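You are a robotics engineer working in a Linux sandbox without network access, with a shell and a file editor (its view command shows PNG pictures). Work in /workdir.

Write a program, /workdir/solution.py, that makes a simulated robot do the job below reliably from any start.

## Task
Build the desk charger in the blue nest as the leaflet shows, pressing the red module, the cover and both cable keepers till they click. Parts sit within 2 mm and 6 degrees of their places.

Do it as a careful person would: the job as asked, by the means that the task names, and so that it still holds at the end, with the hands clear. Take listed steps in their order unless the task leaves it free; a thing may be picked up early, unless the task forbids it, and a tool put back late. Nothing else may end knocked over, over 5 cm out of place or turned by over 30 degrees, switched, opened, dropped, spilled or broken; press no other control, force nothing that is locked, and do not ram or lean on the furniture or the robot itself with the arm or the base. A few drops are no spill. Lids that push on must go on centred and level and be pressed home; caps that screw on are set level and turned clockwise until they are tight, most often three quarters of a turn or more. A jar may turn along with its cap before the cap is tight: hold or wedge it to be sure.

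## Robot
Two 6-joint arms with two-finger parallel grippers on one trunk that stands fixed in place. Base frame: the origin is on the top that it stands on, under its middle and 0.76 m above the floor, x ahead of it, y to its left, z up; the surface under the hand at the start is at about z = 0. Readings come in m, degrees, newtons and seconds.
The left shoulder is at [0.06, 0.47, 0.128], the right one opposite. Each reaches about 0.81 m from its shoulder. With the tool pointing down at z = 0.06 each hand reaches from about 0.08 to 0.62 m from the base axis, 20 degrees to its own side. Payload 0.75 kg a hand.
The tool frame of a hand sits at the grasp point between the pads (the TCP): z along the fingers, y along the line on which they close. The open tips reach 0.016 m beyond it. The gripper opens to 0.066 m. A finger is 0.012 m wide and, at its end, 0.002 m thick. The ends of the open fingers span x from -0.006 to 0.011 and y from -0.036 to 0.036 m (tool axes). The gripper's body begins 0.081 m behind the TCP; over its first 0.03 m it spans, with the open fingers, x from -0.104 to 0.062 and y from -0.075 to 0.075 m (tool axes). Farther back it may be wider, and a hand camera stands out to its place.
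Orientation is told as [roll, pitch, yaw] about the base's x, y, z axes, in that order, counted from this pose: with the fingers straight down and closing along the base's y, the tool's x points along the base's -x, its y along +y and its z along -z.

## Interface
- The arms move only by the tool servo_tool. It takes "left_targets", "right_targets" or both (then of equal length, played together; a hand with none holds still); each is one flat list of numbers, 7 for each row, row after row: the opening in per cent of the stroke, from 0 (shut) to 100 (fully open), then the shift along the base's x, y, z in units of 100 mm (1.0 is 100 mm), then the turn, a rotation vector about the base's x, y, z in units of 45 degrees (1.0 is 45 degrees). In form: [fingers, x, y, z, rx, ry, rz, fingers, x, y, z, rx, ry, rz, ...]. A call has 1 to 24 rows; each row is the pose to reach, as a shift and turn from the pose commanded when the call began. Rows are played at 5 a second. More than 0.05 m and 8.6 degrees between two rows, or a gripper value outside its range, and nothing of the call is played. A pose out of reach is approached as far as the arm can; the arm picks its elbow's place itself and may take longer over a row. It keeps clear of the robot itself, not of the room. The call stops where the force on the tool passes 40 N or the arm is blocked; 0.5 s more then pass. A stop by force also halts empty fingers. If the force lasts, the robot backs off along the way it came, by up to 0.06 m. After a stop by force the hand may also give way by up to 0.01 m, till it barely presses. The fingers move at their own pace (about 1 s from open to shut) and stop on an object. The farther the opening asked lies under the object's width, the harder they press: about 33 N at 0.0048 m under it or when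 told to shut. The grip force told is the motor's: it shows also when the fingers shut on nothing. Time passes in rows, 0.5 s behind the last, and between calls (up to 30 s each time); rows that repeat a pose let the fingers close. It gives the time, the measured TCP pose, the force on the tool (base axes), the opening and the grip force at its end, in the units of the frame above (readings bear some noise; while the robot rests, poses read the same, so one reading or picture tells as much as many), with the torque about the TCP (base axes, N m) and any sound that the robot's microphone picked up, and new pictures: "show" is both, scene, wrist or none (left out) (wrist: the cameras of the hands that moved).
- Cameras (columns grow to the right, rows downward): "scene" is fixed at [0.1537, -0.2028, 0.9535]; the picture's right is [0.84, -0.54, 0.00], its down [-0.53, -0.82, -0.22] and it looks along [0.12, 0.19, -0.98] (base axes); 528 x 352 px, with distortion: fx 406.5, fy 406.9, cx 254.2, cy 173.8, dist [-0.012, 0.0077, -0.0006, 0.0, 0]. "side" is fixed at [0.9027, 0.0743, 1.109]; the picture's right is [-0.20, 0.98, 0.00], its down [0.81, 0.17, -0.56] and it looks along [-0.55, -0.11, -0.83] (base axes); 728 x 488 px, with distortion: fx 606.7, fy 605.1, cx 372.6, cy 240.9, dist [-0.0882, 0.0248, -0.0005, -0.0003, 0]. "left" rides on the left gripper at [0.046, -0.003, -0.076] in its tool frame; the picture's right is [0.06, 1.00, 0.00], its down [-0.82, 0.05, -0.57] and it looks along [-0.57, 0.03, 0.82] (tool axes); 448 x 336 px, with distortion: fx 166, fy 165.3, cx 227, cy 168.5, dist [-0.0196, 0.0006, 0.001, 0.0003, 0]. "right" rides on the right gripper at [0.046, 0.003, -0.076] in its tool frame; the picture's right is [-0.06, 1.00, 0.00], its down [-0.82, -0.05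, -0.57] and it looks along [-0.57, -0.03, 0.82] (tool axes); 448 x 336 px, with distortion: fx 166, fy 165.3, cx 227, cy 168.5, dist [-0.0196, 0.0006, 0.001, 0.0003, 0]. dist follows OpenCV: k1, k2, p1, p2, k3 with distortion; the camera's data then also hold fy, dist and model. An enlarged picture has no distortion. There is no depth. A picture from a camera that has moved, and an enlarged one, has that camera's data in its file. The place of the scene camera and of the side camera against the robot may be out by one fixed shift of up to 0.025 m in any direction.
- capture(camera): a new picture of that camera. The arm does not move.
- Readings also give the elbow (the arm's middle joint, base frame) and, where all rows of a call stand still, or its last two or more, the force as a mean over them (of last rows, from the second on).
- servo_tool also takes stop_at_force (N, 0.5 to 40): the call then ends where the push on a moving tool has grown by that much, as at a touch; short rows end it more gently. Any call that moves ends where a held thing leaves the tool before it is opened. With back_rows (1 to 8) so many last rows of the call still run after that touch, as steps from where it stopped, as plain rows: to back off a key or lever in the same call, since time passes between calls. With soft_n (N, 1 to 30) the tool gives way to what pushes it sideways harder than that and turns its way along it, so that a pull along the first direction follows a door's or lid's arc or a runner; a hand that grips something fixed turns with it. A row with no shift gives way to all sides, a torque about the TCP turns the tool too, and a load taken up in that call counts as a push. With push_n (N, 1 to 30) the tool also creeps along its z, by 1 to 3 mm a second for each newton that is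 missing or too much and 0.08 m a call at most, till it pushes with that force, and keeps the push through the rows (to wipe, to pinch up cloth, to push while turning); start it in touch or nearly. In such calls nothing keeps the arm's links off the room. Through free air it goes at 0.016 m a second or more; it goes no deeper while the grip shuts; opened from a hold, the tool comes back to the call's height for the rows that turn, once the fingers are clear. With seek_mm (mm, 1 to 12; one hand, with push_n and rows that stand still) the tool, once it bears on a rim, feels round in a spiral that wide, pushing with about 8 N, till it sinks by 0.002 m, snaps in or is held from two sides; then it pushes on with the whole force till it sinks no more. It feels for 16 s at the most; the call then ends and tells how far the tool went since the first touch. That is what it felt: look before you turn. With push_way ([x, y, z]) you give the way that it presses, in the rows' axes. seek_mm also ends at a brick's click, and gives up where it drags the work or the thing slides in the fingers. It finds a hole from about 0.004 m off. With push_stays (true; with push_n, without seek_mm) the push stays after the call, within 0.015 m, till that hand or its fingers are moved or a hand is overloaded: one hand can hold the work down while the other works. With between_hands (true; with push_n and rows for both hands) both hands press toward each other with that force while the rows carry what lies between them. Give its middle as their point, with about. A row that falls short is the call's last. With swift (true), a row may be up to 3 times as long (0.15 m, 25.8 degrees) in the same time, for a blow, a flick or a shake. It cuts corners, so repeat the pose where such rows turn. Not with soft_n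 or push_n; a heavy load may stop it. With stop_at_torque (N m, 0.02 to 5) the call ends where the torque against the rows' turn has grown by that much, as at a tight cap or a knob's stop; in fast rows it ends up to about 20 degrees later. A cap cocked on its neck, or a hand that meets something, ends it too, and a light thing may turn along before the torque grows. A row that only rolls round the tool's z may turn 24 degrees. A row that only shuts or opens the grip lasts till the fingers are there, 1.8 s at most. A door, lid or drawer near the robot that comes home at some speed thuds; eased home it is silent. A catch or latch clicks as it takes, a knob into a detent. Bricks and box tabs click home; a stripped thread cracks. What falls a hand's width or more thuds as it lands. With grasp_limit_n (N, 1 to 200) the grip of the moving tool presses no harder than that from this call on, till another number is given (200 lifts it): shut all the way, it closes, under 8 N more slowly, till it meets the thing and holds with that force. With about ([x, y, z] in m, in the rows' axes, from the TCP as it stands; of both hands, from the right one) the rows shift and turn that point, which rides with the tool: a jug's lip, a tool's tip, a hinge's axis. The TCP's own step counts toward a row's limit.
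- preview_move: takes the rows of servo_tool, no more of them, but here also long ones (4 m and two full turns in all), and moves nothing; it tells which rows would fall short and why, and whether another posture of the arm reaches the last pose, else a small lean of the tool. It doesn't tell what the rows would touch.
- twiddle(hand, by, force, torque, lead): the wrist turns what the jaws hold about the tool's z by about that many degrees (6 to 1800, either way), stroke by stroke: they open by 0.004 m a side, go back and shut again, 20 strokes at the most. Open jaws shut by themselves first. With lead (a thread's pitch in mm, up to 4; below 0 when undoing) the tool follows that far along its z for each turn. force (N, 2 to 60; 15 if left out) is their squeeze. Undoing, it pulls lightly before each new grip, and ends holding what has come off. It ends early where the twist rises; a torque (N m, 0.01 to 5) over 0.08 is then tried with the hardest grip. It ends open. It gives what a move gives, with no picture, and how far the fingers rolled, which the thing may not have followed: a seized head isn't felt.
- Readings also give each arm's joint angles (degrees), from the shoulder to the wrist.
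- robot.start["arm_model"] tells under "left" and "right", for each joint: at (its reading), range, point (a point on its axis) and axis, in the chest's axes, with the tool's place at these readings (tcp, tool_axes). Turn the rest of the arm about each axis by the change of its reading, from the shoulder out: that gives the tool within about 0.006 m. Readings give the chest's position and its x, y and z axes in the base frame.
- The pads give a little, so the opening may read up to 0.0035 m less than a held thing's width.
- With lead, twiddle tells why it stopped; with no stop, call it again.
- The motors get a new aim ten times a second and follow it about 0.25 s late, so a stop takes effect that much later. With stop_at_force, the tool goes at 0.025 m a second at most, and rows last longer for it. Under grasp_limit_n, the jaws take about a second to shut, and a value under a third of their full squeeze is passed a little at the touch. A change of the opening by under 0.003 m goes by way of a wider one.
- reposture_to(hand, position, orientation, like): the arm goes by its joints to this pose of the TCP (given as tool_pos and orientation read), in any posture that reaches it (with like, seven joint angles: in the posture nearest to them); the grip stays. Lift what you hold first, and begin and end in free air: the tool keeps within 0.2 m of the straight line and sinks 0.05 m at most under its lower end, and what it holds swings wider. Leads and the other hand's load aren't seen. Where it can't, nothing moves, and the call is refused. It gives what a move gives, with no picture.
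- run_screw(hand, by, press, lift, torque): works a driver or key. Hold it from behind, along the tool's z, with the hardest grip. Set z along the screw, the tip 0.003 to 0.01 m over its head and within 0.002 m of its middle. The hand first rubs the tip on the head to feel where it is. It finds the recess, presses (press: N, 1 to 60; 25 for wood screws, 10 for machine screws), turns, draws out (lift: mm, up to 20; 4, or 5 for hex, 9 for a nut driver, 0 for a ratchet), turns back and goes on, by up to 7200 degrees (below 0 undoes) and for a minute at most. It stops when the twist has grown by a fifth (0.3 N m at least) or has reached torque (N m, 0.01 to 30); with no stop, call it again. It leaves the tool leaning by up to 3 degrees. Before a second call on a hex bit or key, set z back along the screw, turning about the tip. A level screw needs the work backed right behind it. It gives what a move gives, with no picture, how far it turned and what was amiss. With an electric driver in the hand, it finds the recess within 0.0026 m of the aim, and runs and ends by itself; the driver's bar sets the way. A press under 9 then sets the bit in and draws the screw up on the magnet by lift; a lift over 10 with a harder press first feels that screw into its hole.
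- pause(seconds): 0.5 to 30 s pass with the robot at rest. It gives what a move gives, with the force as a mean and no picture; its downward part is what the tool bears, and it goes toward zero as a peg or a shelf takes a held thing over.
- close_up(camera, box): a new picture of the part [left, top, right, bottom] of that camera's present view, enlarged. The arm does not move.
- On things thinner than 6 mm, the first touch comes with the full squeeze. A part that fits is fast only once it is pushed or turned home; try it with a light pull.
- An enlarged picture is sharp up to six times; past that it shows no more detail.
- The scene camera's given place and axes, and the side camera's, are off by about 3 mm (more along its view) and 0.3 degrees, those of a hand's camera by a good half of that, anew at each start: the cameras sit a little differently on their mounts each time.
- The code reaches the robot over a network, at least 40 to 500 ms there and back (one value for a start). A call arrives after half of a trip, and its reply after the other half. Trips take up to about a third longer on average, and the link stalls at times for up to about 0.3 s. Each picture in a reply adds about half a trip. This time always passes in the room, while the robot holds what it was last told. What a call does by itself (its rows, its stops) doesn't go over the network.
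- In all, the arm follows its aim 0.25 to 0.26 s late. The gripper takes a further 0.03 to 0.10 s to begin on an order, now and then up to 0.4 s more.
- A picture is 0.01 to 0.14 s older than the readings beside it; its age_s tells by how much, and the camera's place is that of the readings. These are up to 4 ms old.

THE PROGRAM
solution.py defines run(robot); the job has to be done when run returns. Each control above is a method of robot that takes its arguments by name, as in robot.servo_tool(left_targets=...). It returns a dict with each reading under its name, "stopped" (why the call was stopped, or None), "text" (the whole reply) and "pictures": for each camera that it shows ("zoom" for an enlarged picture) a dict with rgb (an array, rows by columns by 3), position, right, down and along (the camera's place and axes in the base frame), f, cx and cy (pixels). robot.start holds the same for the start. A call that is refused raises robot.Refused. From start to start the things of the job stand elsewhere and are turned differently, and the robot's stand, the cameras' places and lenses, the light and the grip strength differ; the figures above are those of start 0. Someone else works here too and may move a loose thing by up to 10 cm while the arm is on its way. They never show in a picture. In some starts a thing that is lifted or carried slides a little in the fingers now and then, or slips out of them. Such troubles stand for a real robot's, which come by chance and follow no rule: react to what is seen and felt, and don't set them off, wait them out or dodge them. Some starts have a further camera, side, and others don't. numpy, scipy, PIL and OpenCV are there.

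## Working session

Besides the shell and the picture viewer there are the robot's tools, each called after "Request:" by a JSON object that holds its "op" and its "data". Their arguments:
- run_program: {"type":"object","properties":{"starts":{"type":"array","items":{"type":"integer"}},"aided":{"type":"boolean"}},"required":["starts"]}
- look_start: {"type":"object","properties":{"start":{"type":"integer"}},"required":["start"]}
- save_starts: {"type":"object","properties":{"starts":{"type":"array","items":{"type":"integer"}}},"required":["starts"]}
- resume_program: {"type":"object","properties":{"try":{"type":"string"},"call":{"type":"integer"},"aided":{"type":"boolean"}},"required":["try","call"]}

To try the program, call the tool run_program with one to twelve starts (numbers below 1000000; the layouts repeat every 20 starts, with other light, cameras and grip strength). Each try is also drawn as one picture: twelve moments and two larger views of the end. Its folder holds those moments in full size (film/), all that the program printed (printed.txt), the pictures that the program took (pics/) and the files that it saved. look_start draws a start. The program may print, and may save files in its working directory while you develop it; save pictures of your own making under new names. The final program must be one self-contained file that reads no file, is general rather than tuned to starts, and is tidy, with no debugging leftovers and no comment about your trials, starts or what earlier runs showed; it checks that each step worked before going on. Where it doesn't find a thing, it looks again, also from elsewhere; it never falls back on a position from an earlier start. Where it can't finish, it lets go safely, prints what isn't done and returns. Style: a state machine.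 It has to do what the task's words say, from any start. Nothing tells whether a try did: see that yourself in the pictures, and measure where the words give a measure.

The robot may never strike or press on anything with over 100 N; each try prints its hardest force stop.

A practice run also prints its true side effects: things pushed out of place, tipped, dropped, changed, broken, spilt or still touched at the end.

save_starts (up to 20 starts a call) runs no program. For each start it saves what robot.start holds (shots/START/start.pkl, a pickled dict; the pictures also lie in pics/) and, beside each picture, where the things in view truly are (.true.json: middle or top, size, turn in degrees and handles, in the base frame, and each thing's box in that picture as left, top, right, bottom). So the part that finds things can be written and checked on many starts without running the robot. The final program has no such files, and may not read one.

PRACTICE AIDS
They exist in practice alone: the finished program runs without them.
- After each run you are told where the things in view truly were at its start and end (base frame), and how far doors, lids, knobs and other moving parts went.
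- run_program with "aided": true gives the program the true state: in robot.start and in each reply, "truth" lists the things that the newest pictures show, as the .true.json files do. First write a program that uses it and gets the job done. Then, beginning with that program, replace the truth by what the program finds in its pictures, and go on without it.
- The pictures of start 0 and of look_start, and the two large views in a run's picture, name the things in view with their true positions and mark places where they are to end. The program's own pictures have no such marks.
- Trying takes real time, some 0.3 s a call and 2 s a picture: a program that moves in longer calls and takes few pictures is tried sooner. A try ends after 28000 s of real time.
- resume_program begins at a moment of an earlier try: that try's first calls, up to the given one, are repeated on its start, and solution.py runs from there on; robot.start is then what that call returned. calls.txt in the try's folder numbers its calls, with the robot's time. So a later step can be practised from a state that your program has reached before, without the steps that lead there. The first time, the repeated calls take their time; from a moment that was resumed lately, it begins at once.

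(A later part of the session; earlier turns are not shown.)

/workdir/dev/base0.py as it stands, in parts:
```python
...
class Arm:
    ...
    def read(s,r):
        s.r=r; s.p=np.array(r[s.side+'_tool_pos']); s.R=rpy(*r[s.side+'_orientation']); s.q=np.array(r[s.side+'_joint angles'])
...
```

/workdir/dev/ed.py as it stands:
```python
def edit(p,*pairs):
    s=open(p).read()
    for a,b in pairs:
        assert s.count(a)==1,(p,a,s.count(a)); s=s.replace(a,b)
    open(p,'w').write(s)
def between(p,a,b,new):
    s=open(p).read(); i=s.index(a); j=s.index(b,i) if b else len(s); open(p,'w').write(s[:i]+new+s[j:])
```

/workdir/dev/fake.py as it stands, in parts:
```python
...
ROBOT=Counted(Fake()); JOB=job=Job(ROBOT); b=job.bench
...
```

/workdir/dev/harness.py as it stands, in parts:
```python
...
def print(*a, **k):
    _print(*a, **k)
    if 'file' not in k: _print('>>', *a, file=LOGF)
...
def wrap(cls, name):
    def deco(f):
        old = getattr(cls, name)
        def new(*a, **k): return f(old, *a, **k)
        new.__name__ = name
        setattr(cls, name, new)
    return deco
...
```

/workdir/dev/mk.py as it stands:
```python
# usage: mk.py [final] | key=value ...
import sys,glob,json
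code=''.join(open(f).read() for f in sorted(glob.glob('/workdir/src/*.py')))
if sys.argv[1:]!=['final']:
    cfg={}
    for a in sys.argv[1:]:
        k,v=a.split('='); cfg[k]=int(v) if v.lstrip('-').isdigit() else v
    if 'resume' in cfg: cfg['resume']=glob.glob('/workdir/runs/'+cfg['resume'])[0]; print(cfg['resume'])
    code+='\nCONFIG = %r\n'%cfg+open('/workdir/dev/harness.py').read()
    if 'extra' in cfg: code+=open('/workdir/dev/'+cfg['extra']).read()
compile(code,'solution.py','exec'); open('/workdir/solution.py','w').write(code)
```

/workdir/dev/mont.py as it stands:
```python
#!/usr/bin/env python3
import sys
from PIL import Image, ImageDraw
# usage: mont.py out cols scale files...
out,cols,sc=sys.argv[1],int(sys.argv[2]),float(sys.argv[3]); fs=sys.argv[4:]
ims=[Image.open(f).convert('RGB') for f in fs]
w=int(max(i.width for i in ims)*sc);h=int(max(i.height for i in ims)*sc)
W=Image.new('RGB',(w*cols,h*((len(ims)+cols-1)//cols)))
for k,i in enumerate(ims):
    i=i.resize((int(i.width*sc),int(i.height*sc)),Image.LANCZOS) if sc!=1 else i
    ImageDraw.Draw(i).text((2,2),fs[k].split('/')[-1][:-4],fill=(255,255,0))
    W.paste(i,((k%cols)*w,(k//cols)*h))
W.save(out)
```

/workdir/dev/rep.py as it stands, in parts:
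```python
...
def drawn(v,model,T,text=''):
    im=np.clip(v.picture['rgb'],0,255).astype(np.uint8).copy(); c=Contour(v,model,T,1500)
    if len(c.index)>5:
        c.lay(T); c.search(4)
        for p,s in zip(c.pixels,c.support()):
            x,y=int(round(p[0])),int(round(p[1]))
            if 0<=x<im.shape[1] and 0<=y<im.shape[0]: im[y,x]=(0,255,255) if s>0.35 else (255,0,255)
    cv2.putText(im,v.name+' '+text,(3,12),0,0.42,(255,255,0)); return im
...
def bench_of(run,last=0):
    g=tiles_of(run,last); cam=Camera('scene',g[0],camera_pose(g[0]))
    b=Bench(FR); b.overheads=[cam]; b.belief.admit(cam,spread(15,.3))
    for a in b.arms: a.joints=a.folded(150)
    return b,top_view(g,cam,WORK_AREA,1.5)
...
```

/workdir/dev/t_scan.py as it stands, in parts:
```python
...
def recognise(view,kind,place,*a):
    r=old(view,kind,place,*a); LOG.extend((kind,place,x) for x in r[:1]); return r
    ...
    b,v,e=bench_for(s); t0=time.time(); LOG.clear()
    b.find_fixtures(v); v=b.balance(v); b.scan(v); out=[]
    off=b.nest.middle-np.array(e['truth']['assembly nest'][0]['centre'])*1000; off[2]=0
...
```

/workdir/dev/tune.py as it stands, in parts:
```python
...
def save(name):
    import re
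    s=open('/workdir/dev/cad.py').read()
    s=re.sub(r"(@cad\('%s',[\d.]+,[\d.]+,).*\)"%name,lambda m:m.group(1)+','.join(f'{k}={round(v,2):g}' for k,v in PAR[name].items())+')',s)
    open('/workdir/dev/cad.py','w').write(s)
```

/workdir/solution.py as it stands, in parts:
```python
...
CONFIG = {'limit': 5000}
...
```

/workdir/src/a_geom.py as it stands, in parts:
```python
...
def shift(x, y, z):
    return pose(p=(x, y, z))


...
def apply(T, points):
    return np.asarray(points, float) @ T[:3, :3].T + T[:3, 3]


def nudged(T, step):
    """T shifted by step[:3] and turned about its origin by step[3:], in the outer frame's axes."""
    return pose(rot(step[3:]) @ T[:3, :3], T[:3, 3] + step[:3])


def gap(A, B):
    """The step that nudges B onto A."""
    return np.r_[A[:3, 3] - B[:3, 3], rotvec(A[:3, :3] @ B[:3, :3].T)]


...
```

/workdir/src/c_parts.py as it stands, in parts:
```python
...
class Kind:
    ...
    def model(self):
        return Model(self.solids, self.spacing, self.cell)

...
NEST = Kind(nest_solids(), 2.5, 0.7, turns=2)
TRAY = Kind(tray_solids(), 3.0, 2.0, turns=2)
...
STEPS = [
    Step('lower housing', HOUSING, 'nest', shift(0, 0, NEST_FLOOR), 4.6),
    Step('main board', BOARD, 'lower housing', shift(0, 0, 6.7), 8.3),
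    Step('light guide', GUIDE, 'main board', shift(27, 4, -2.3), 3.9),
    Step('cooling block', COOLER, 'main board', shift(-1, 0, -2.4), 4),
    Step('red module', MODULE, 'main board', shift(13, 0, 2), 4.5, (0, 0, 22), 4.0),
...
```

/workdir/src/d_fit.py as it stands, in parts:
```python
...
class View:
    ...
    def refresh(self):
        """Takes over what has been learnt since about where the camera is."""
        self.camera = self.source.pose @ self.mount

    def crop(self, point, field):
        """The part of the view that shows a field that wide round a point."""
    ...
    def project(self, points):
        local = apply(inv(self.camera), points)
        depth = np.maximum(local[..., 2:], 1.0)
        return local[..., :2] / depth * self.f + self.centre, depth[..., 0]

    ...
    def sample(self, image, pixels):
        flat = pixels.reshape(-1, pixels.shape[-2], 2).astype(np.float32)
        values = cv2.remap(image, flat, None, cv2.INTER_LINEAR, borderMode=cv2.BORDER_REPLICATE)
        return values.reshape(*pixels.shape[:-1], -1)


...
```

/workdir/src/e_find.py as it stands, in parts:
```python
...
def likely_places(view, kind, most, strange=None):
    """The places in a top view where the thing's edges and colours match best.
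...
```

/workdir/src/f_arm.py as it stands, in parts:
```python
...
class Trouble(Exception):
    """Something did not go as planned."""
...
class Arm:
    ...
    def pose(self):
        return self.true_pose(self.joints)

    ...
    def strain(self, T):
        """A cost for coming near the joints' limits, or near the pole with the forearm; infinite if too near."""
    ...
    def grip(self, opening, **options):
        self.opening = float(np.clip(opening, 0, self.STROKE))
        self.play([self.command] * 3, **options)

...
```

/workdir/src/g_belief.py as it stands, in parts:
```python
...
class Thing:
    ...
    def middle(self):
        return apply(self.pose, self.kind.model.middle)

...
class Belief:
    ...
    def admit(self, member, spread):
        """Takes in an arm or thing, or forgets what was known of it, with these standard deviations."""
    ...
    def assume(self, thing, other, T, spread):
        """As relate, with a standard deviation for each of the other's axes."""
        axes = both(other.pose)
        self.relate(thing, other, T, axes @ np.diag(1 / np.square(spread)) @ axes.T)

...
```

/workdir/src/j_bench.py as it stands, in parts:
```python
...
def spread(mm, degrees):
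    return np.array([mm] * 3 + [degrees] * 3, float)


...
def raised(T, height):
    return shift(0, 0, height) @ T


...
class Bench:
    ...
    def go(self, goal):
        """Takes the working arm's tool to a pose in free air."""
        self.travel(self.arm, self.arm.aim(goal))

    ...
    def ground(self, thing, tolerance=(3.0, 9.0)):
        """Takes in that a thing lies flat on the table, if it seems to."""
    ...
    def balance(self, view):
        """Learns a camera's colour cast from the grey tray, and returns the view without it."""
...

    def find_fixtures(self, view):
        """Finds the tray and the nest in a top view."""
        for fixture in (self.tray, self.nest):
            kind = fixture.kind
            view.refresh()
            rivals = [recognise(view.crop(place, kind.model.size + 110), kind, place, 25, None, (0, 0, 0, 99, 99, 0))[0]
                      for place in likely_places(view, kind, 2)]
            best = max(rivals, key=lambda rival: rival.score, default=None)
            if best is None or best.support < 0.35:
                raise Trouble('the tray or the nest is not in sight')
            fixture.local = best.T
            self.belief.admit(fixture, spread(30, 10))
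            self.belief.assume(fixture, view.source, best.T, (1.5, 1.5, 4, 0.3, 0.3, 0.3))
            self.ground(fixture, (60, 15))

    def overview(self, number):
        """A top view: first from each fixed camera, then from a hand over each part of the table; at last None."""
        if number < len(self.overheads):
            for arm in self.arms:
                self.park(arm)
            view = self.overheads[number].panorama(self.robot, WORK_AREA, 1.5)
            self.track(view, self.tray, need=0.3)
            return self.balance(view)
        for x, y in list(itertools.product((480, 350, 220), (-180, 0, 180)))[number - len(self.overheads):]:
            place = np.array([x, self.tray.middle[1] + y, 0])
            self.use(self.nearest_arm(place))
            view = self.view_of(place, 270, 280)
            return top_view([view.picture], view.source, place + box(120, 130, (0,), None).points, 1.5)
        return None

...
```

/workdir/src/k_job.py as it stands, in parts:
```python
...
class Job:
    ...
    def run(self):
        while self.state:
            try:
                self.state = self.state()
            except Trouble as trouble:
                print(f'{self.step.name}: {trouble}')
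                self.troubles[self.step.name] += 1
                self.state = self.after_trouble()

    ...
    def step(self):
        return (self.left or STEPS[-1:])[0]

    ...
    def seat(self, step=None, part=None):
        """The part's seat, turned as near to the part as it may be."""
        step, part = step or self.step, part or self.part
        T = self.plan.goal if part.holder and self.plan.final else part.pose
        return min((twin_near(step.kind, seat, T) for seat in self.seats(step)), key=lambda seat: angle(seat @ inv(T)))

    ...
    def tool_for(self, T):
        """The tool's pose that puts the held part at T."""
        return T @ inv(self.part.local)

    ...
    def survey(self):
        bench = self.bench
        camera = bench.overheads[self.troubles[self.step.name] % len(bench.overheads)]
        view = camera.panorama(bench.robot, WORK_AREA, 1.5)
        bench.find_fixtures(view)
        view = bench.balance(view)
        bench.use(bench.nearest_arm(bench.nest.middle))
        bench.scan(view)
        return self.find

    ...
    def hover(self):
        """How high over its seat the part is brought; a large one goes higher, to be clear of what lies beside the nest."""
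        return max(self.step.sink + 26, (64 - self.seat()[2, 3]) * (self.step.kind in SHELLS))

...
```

View /tmp/a.png

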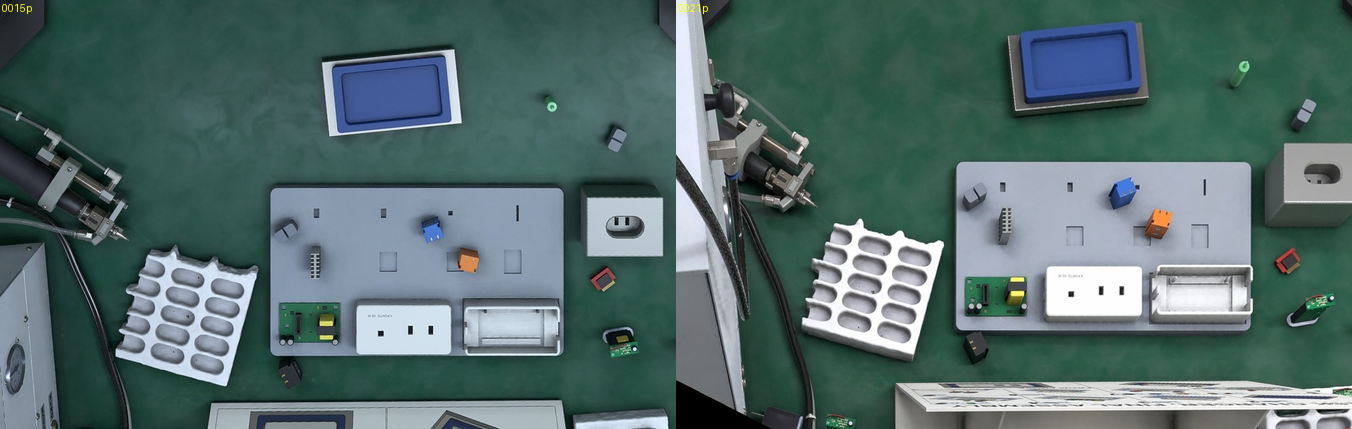

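```bash
cd /workdir; export OMP_NUM_THREADS=1 OPENBLAS_NUM_THREADS=1; cat > /tmp/v.py <<'E'
exec(open('/workdir/dev/rep.py').read())
b,v=bench_of('030_start269',15)
for kind in (TRAY,NEST):
    v.refresh()
    for place in likely_places(v,kind,3):
        r=recognise(v.crop(place,kind.model.size+110),kind,place,25,None,(0,0,0,99,99,0))
        print(place,[(apply(s.T,kind.model.middle).round(),round(s.support,2),round(s.colour,2),round(s.score,2)) for s in r[:2]])
p=v.project(np.array([[380,60,12.],[182,48,16],[182,-25,12],[300,250,0]]))[0]
c=v.sample(v.rgb,p[None]); print(c, cv2.cvtColor(c/np.float32(255),cv2.COLOR_RGB2HSV))
E
python /tmp/v.py
```

```text
[392.84  86.11   9.  ] [(array([390.,  85.,  14.]), np.float64(0.75), np.float64(0.91), np.float64(0.38)), (array([399., 111., -10.]), np.float64(0.21), np.float64(0.62), np.float64(-0.25))]
[ 456.29 -176.76    9.  ] [(array([ 457., -182.,    9.]), np.float64(0.17), np.float64(0.43), np.float64(-0.41)), (array([ 447., -157.,    1.]), np.float64(0.07), np.float64(0.48), np.float64(-0.43))]
[383.78 294.59   9.  ] [(array([386., 297.,  11.]), np.float64(0.23), np.float64(0.62), np.float64(-0.23)), (array([377., 306.,   1.]), np.float64(0.05), np.float64(0.5), np.float64(-0.43))]
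[252.39  62.62  11.25] [(array([214.,  87.,  10.]), np.float64(0.22), np.float64(0.48), np.float64(-0.39)), (array([249.,  62.,  11.]), np.float64(0.23), np.float64(0.18), np.float64(-0.57))]
[415.71 -49.66  11.25] [(array([387., -21.,  12.]), np.float64(0.11), np.float64(0.48), np.float64(-0.52)), (array([420., -52.,   1.]), np.float64(0.15), np.float64(0.4), np.float64(-0.52))]
[332.01 201.45  11.25] [(array([357., 216.,  15.]), np.float64(0.18), np.float64(0.37), np.float64(-0.5)), (array([331., 201.,  14.]), np.float64(0.11), np.float64(0.29), np.float64(-0.67))]
[[[116.44 132.7  153.29]
  [ 67.49  91.94 154.52]
  [134.07 145.39 151.59]
  [142.9  160.01 178.62]]] [[[213.53   0.24   0.6 ]
  [223.14   0.56   0.61]
  [201.24   0.12   0.59]
  [211.26   0.2    0.7 ]]]
```

```bash
cd /workdir; export OMP_NUM_THREADS=1 OPENBLAS_NUM_THREADS=1; cat > /tmp/e6.py <<'E'
exec(open('/workdir/dev/ed.py').read())
J='/workdir/src/j_bench.py'; K='/workdir/src/k_job.py'
between(J,'    def find_fixtures(self, view):','    def overview(self, number):','''    def find_fixture(self, view, fixture):
        """Finds the tray or the nest in a top view."""
        kind, rivals = fixture.kind, []
        view.refresh()
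        for place in likely_places(view, kind, 5):
            rivals += recognise(view.crop(place, kind.model.size + 170), kind, place, 55, None, (0, 0, 0, 99, 99, 0))[:1]
            if rivals and rivals[-1].support > 0.55:
                break
        best = max(rivals, key=lambda rival: rival.score, default=None)
        if best is None or best.support < 0.35:
            raise Trouble('the tray or the nest is not in sight')
        fixture.local = best.T
        self.belief.admit(fixture, spread(30, 10))
        self.belief.assume(fixture, view.source, best.T, (1.5, 1.5, 4, 0.3, 0.3, 0.3))
        self.ground(fixture, (60, 15))

''')
edit(K,('''        bench.find_fixtures(view)
        view = bench.balance(view)
''','''        bench.find_fixture(view, bench.tray)
        view = bench.balance(view)
        bench.find_fixture(view, bench.nest)
'''))
E
python3 /tmp/e6.py; cat > dev/t_fix.py <<'E'
exec(open('/workdir/dev/rep.py').read())
old=recognise; LOG=[]
def recognise(view,kind,place,*a):
    r=old(view,kind,place,*a); LOG.append((kind,place,r[0])); return r
for r in sorted(glob.glob('/workdir/runs/'+sys.argv[1])):
    run=os.path.basename(r)
    try: b,v=bench_of(run,15)
    except Exception as e: continue
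    LOG.clear(); t=time.time()
    try:
        b.find_fixture(v,b.tray); v=b.balance(v); b.find_fixture(v,b.nest); msg=''
    except Trouble as e: msg='FAIL'
    print(run,msg,' | '.join('%s d%.0f s%.2f'%('T' if k is TRAY else 'N',np.linalg.norm((p-apply(s.T,k.model.middle))[:2]),s.support) for k,p,s in LOG),'%.0fs'%(time.time()-t),v.source.gain,flush=True)
E
(python dev/t_fix.py '030*' > /tmp/o1 &  python dev/t_fix.py '02[89]*' > /tmp/o2; wait); cat /tmp/o1 /tmp/o2
```

```text
030_start224  T d2 s0.63 | N d2 s0.84 2s [0.93 1.   1.06]
030_start231  T d3 s0.65 | N d4 s0.78 1s [0.99 1.   1.  ]
030_start243 FAIL T d8 s0.42 | T d73 s0.06 | T d1 s0.35 | T d37 s0.30 | T d40 s0.06 1s [1. 1. 1.]
030_start245  T d3 s0.79 | N d1 s0.80 1s [1.04 1.   0.97]
030_start254  T d5 s0.58 | N d2 s0.84 2s [0.97 1.   1.04]
030_start260  T d5 s0.61 | N d3 s0.84 2s [0.99 1.   0.99]
030_start262  T d1 s0.46 | T d61 s0.09 | T d5 s0.13 | T d80 s0.28 | T d58 s0.06 | N d2 s0.78 2s [0.99 1.   0.96]
030_start267  T d2 s0.49 | T d17 s0.19 | T d59 s0.24 | T d51 s0.05 | T d44 s0.06 | N d1 s0.80 2s [1.   1.   0.97]
030_start269  T d3 s0.75 | N d1 s0.75 2s [1.1 1.  0.9]
030_start273  T d2 s0.78 | N d1 s0.78 2s [1.   1.   1.03]
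030_start276  T d1 s0.51 | T d26 s0.19 | T d37 s0.22 | T d34 s0.32 | T d78 s0.09 | N d6 s0.76 2s [0.97 1.   1.05]
030_start278  T d1 s0.63 | N d2 s0.91 2s [0.96 1.   1.06]
028_start204  T d1 s0.56 | N d1 s0.83 2s [1.06 1.   0.95]
028_start221  T d2 s0.92 | N d2 s0.84 1s [1.01 1.   0.98]
028_start222  T d3 s0.60 | N d3 s0.78 2s [1.05 1.   0.95]
028_start224  T d2 s0.62 | N d2 s0.84 1s [0.93 1.   1.06]
028_start225  T d1 s0.61 | N d1 s0.82 1s [1.01 1.   0.98]
028_start226  T d2 s0.78 | N d3 s0.82 1s [0.94 1.   1.02]
028_start229  T d2 s0.78 | N d1 s0.83 1s [1.01 1.   1.  ]
028_start231  T d3 s0.65 | N d4 s0.78 1s [0.99 1.   1.  ]
028_start233  T d2 s0.84 | N d1 s0.80 2s [0.98 1.   0.96]
028_start235  T d2 s0.54 | T d83 s0.13 | T d38 s0.10 | T d91 s0.37 | T d67 s0.11 | N d1 s0.75 2s [0.97 1.   1.04]
028_start237  T d3 s0.55 | T d11 s0.21 | T d27 s0.34 | T d48 s0.18 | T d59 s0.35 | N d6 s0.74 2s [0.93 1.   1.06]
028_start239  T d1 s0.69 | N d2 s0.90 1s [0.98 1.   1.04]
029_start211  T d2 s0.74 | N d5 s0.79 2s [1.02 1.   0.97]
029_start224  T d2 s0.62 | N d2 s0.84 1s [0.93 1.   1.06]
029_start229  T d2 s0.78 | N d1 s0.83 1s [1. 1. 1.]
029_start239  T d1 s0.69 | N d2 s0.90 2s [0.98 1.   1.04]
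029_start240  T d1 s0.68 | N d3 s0.75 2s [1.01 1.   1.01]
029_start241  T d6 s0.63 | N d1 s0.78 1s [1.02 1.   1.01]
029_start242  T d3 s0.77 | N d2 s0.76 2s [1.06 1.   0.94]
029_start243 FAIL T d8 s0.42 | T d73 s0.06 | T d1 s0.35 | T d37 s0.30 | T d40 s0.06 1s [1. 1. 1.]
029_start245  T d3 s0.79 | N d1 s0.80 1s [1.04 1.   0.97]
029_start246  T d2 s0.59 | N d1 s0.85 1s [1.01 1.   0.98]
029_start248  T d3 s0.73 | N d6 s0.77 1s [1.   1.   0.97]
029_start254  T d5 s0.58 | N d2 s0.84 1s [0.97 1.   1.04]
```

```bash
cd /workdir; export OMP_NUM_THREADS=1 OPENBLAS_NUM_THREADS=1; cat > /tmp/v.py <<'E'
exec(open('/workdir/dev/rep.py').read())
ims=[]
for run in ('030_start243','030_start262'):
    b,v=bench_of(run,15); kind=TRAY; v.name=''
    for k,place in enumerate(likely_places(v,kind,5)):
        c=v.crop(place,kind.model.size+170); r=recognise(c,kind,place,55,None,(0,0,0,99,99,0))
        print(place,[(apply(s.T,kind.model.middle).round().tolist(),'%.2f %.2f %.2f'%(s.support,s.colour,s.score)) for s in r[:2]])
        if k==0: ims.append(drawn(v,kind.model,r[0].T)[150:,150:1050])
Image.fromarray(np.hstack(ims)).resize((1400,490)).save('/tmp/a.png')
E
python /tmp/v.py
```

```text
[ 400.07 -125.31    9.  ] [([408.0, -122.0, -4.0], '0.42 0.67 -0.05'), ([369.0, -85.0, 3.0], '0.24 0.82 -0.10')]
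[397.04  86.22   9.  ] [([346.0, 34.0, 8.0], '0.06 0.88 -0.22'), ([356.0, 73.0, -3.0], '0.13 0.75 -0.24')]
[ 206.67 -212.94    9.  ] [([208.0, -214.0, 6.0], '0.35 0.51 -0.21'), ([249.0, -179.0, -5.0], '0.20 0.45 -0.35')]
[200.63  19.74   9.  ] [([180.0, 51.0, 19.0], '0.30 0.91 -0.00'), ([242.0, 18.0, 12.0], '0.26 0.78 -0.11')]
[270.13 249.4    9.  ] [([230.0, 255.0, 2.0], '0.06 0.96 -0.14'), ([243.0, 265.0, 6.0], '0.07 0.94 -0.16')]
[408.45 -23.94   9.  ] [([409.0, -24.0, 8.0], '0.46 0.83 0.09'), ([455.0, -35.0, 15.0], '0.25 0.80 -0.10')]
[402.42 184.03   9.  ] [([435.0, 133.0, 1.0], '0.09 0.65 -0.33'), ([382.0, 181.0, 9.0], '0.07 0.68 -0.34')]
[209.52  75.53   9.  ] [([205.0, 78.0, 5.0], '0.13 0.62 -0.31'), ([263.0, 21.0, 5.0], '0.12 0.59 -0.33')]
[ 233.63 -132.44    9.  ] [([295.0, -81.0, -1.0], '0.28 0.71 -0.13'), ([250.0, -128.0, 5.0], '0.15 0.44 -0.41')]
[278.84 349.8    9.  ] [([250.0, 400.0, 4.0], '0.06 0.95 -0.12'), ([287.0, 324.0, 13.0], '0.16 0.82 -0.15')]
```

View /tmp/a.png

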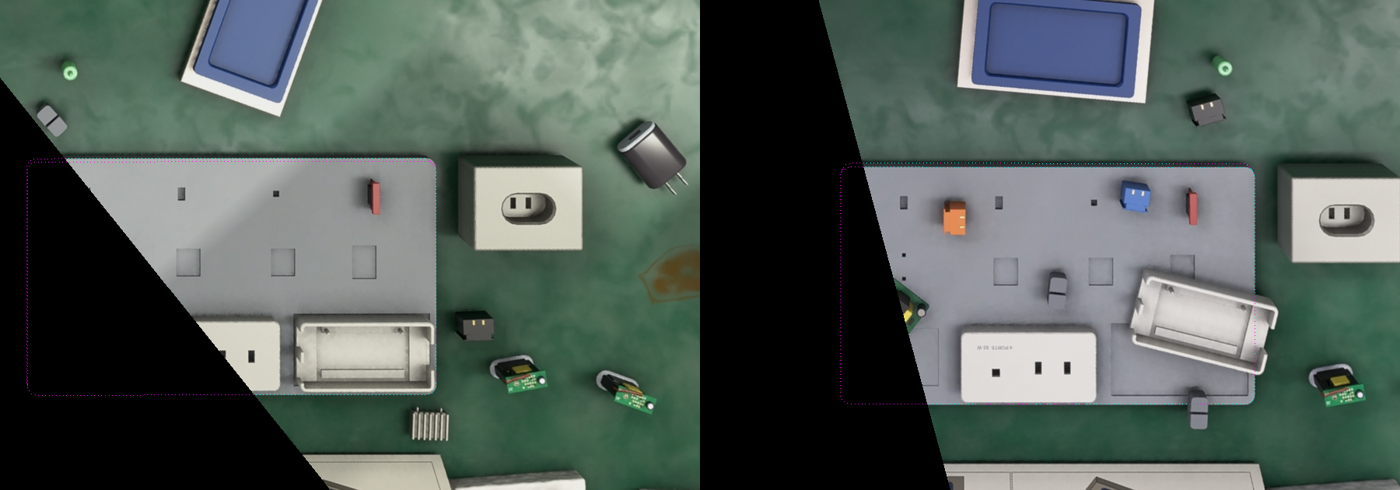

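```bash
cd /workdir; python dev/mont.py /tmp/a.png 2 0.4 $(ls runs/030_start243/v/*p.jpg | head -1) $(ls runs/030_start262/v/*p.jpg | head -1); ls runs/030_start243/pics | head -30 | tr '\n' ' '
```

```text
000_left.json 000_left.png 000_right.json 000_right.png 000_scene.json 000_scene.png 000_side.json 000_side.png 009_zoom.json 009_zoom.png 010_zoom.json 010_zoom.png 011_zoom.json 011_zoom.png 012_zoom.json 012_zoom.png 013_zoom.json 013_zoom.png 014_zoom.json 014_zoom.png 015_zoom.json 015_zoom.png 017_zoom.json 017_zoom.png 018_zoom.json 018_zoom.png 019_zoom.json 019_zoom.png 020_zoom.json 020_zoom.png 
```

View /tmp/a.png

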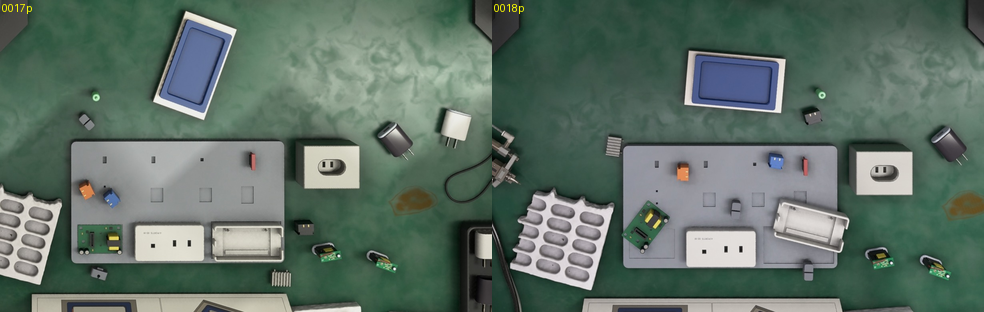

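```bash
cd /workdir; export OMP_NUM_THREADS=1 OPENBLAS_NUM_THREADS=1; cat > /tmp/e7.py <<'E'
exec(open('/workdir/dev/ed.py').read())
J='/workdir/src/j_bench.py'; K='/workdir/src/k_job.py'
edit(J,('best = max(rivals, key=lambda rival: rival.score, default=None)','best = max(rivals, key=lambda rival: rival.support, default=None)'))
edit(K,('except Trouble as trouble:\n                print','except (Trouble, np.linalg.LinAlgError, cv2.error) as trouble:\n                print'))
E
python3 /tmp/e7.py; sed -i 's/b.find_fixtures(v); v=b.balance(v)/b.find_fixture(v,b.tray); v=b.balance(v); b.find_fixture(v,b.nest)/' dev/*.py; cat > dev/faults.py <<'E'

# practice of the recovery: the harness lets parts go on the way
FAULTS = {}
def plan_faults():
    rng = np.random.default_rng(int(abs(sum(ROBOT.start['left_tool_pos']) * 1e4 + ROBOT.start['pictures']['scene']['f'] * 10)))
    for k in rng.choice(len(STEPS), CONFIG.get('drops', 2), replace=False):
        FAULTS[STEPS[k].name] = rng.choice(['way', 'over']), rng.uniform(0.1, 0.8), rng.normal(0, 6, 2)
    FAULTS['planned'] = True
def drop(job, how):
    arm = job.bench.arm
    print('PRACTICE DROP', job.step.name, how, job.part.middle.round())
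    arm.grip(job.plan.width + 6); arm.grip(0)
@wrap(Job, 'carry')
def _(old, job):
    if not FAULTS: plan_faults()
    f = FAULTS.get(job.step.name)
    if f and job.plan.final:
        del FAULTS[job.step.name]
        arm = job.bench.arm
        goal = job.tool_for(raised(job.seat(), job.hover()))
        if f[0] == 'way':
            mid = nudged(arm.pose, gap(goal, arm.pose) * f[1]); mid[2, 3] = max(arm.pose[2, 3], goal[2, 3]) + 15
            if np.isfinite(arm.strain(mid)): job.bench.go(mid)
        else:
            job.bench.go(shift(*f[2], 5) @ goal)
        drop(job, f[0])
    return old(job)
E
python dev/mk.py limit=5500 extra=faults.py drops=2; python dev/fake.py 7 2>&1 | tail -1
```

```text
Trouble: it has shifted in the fingers
```

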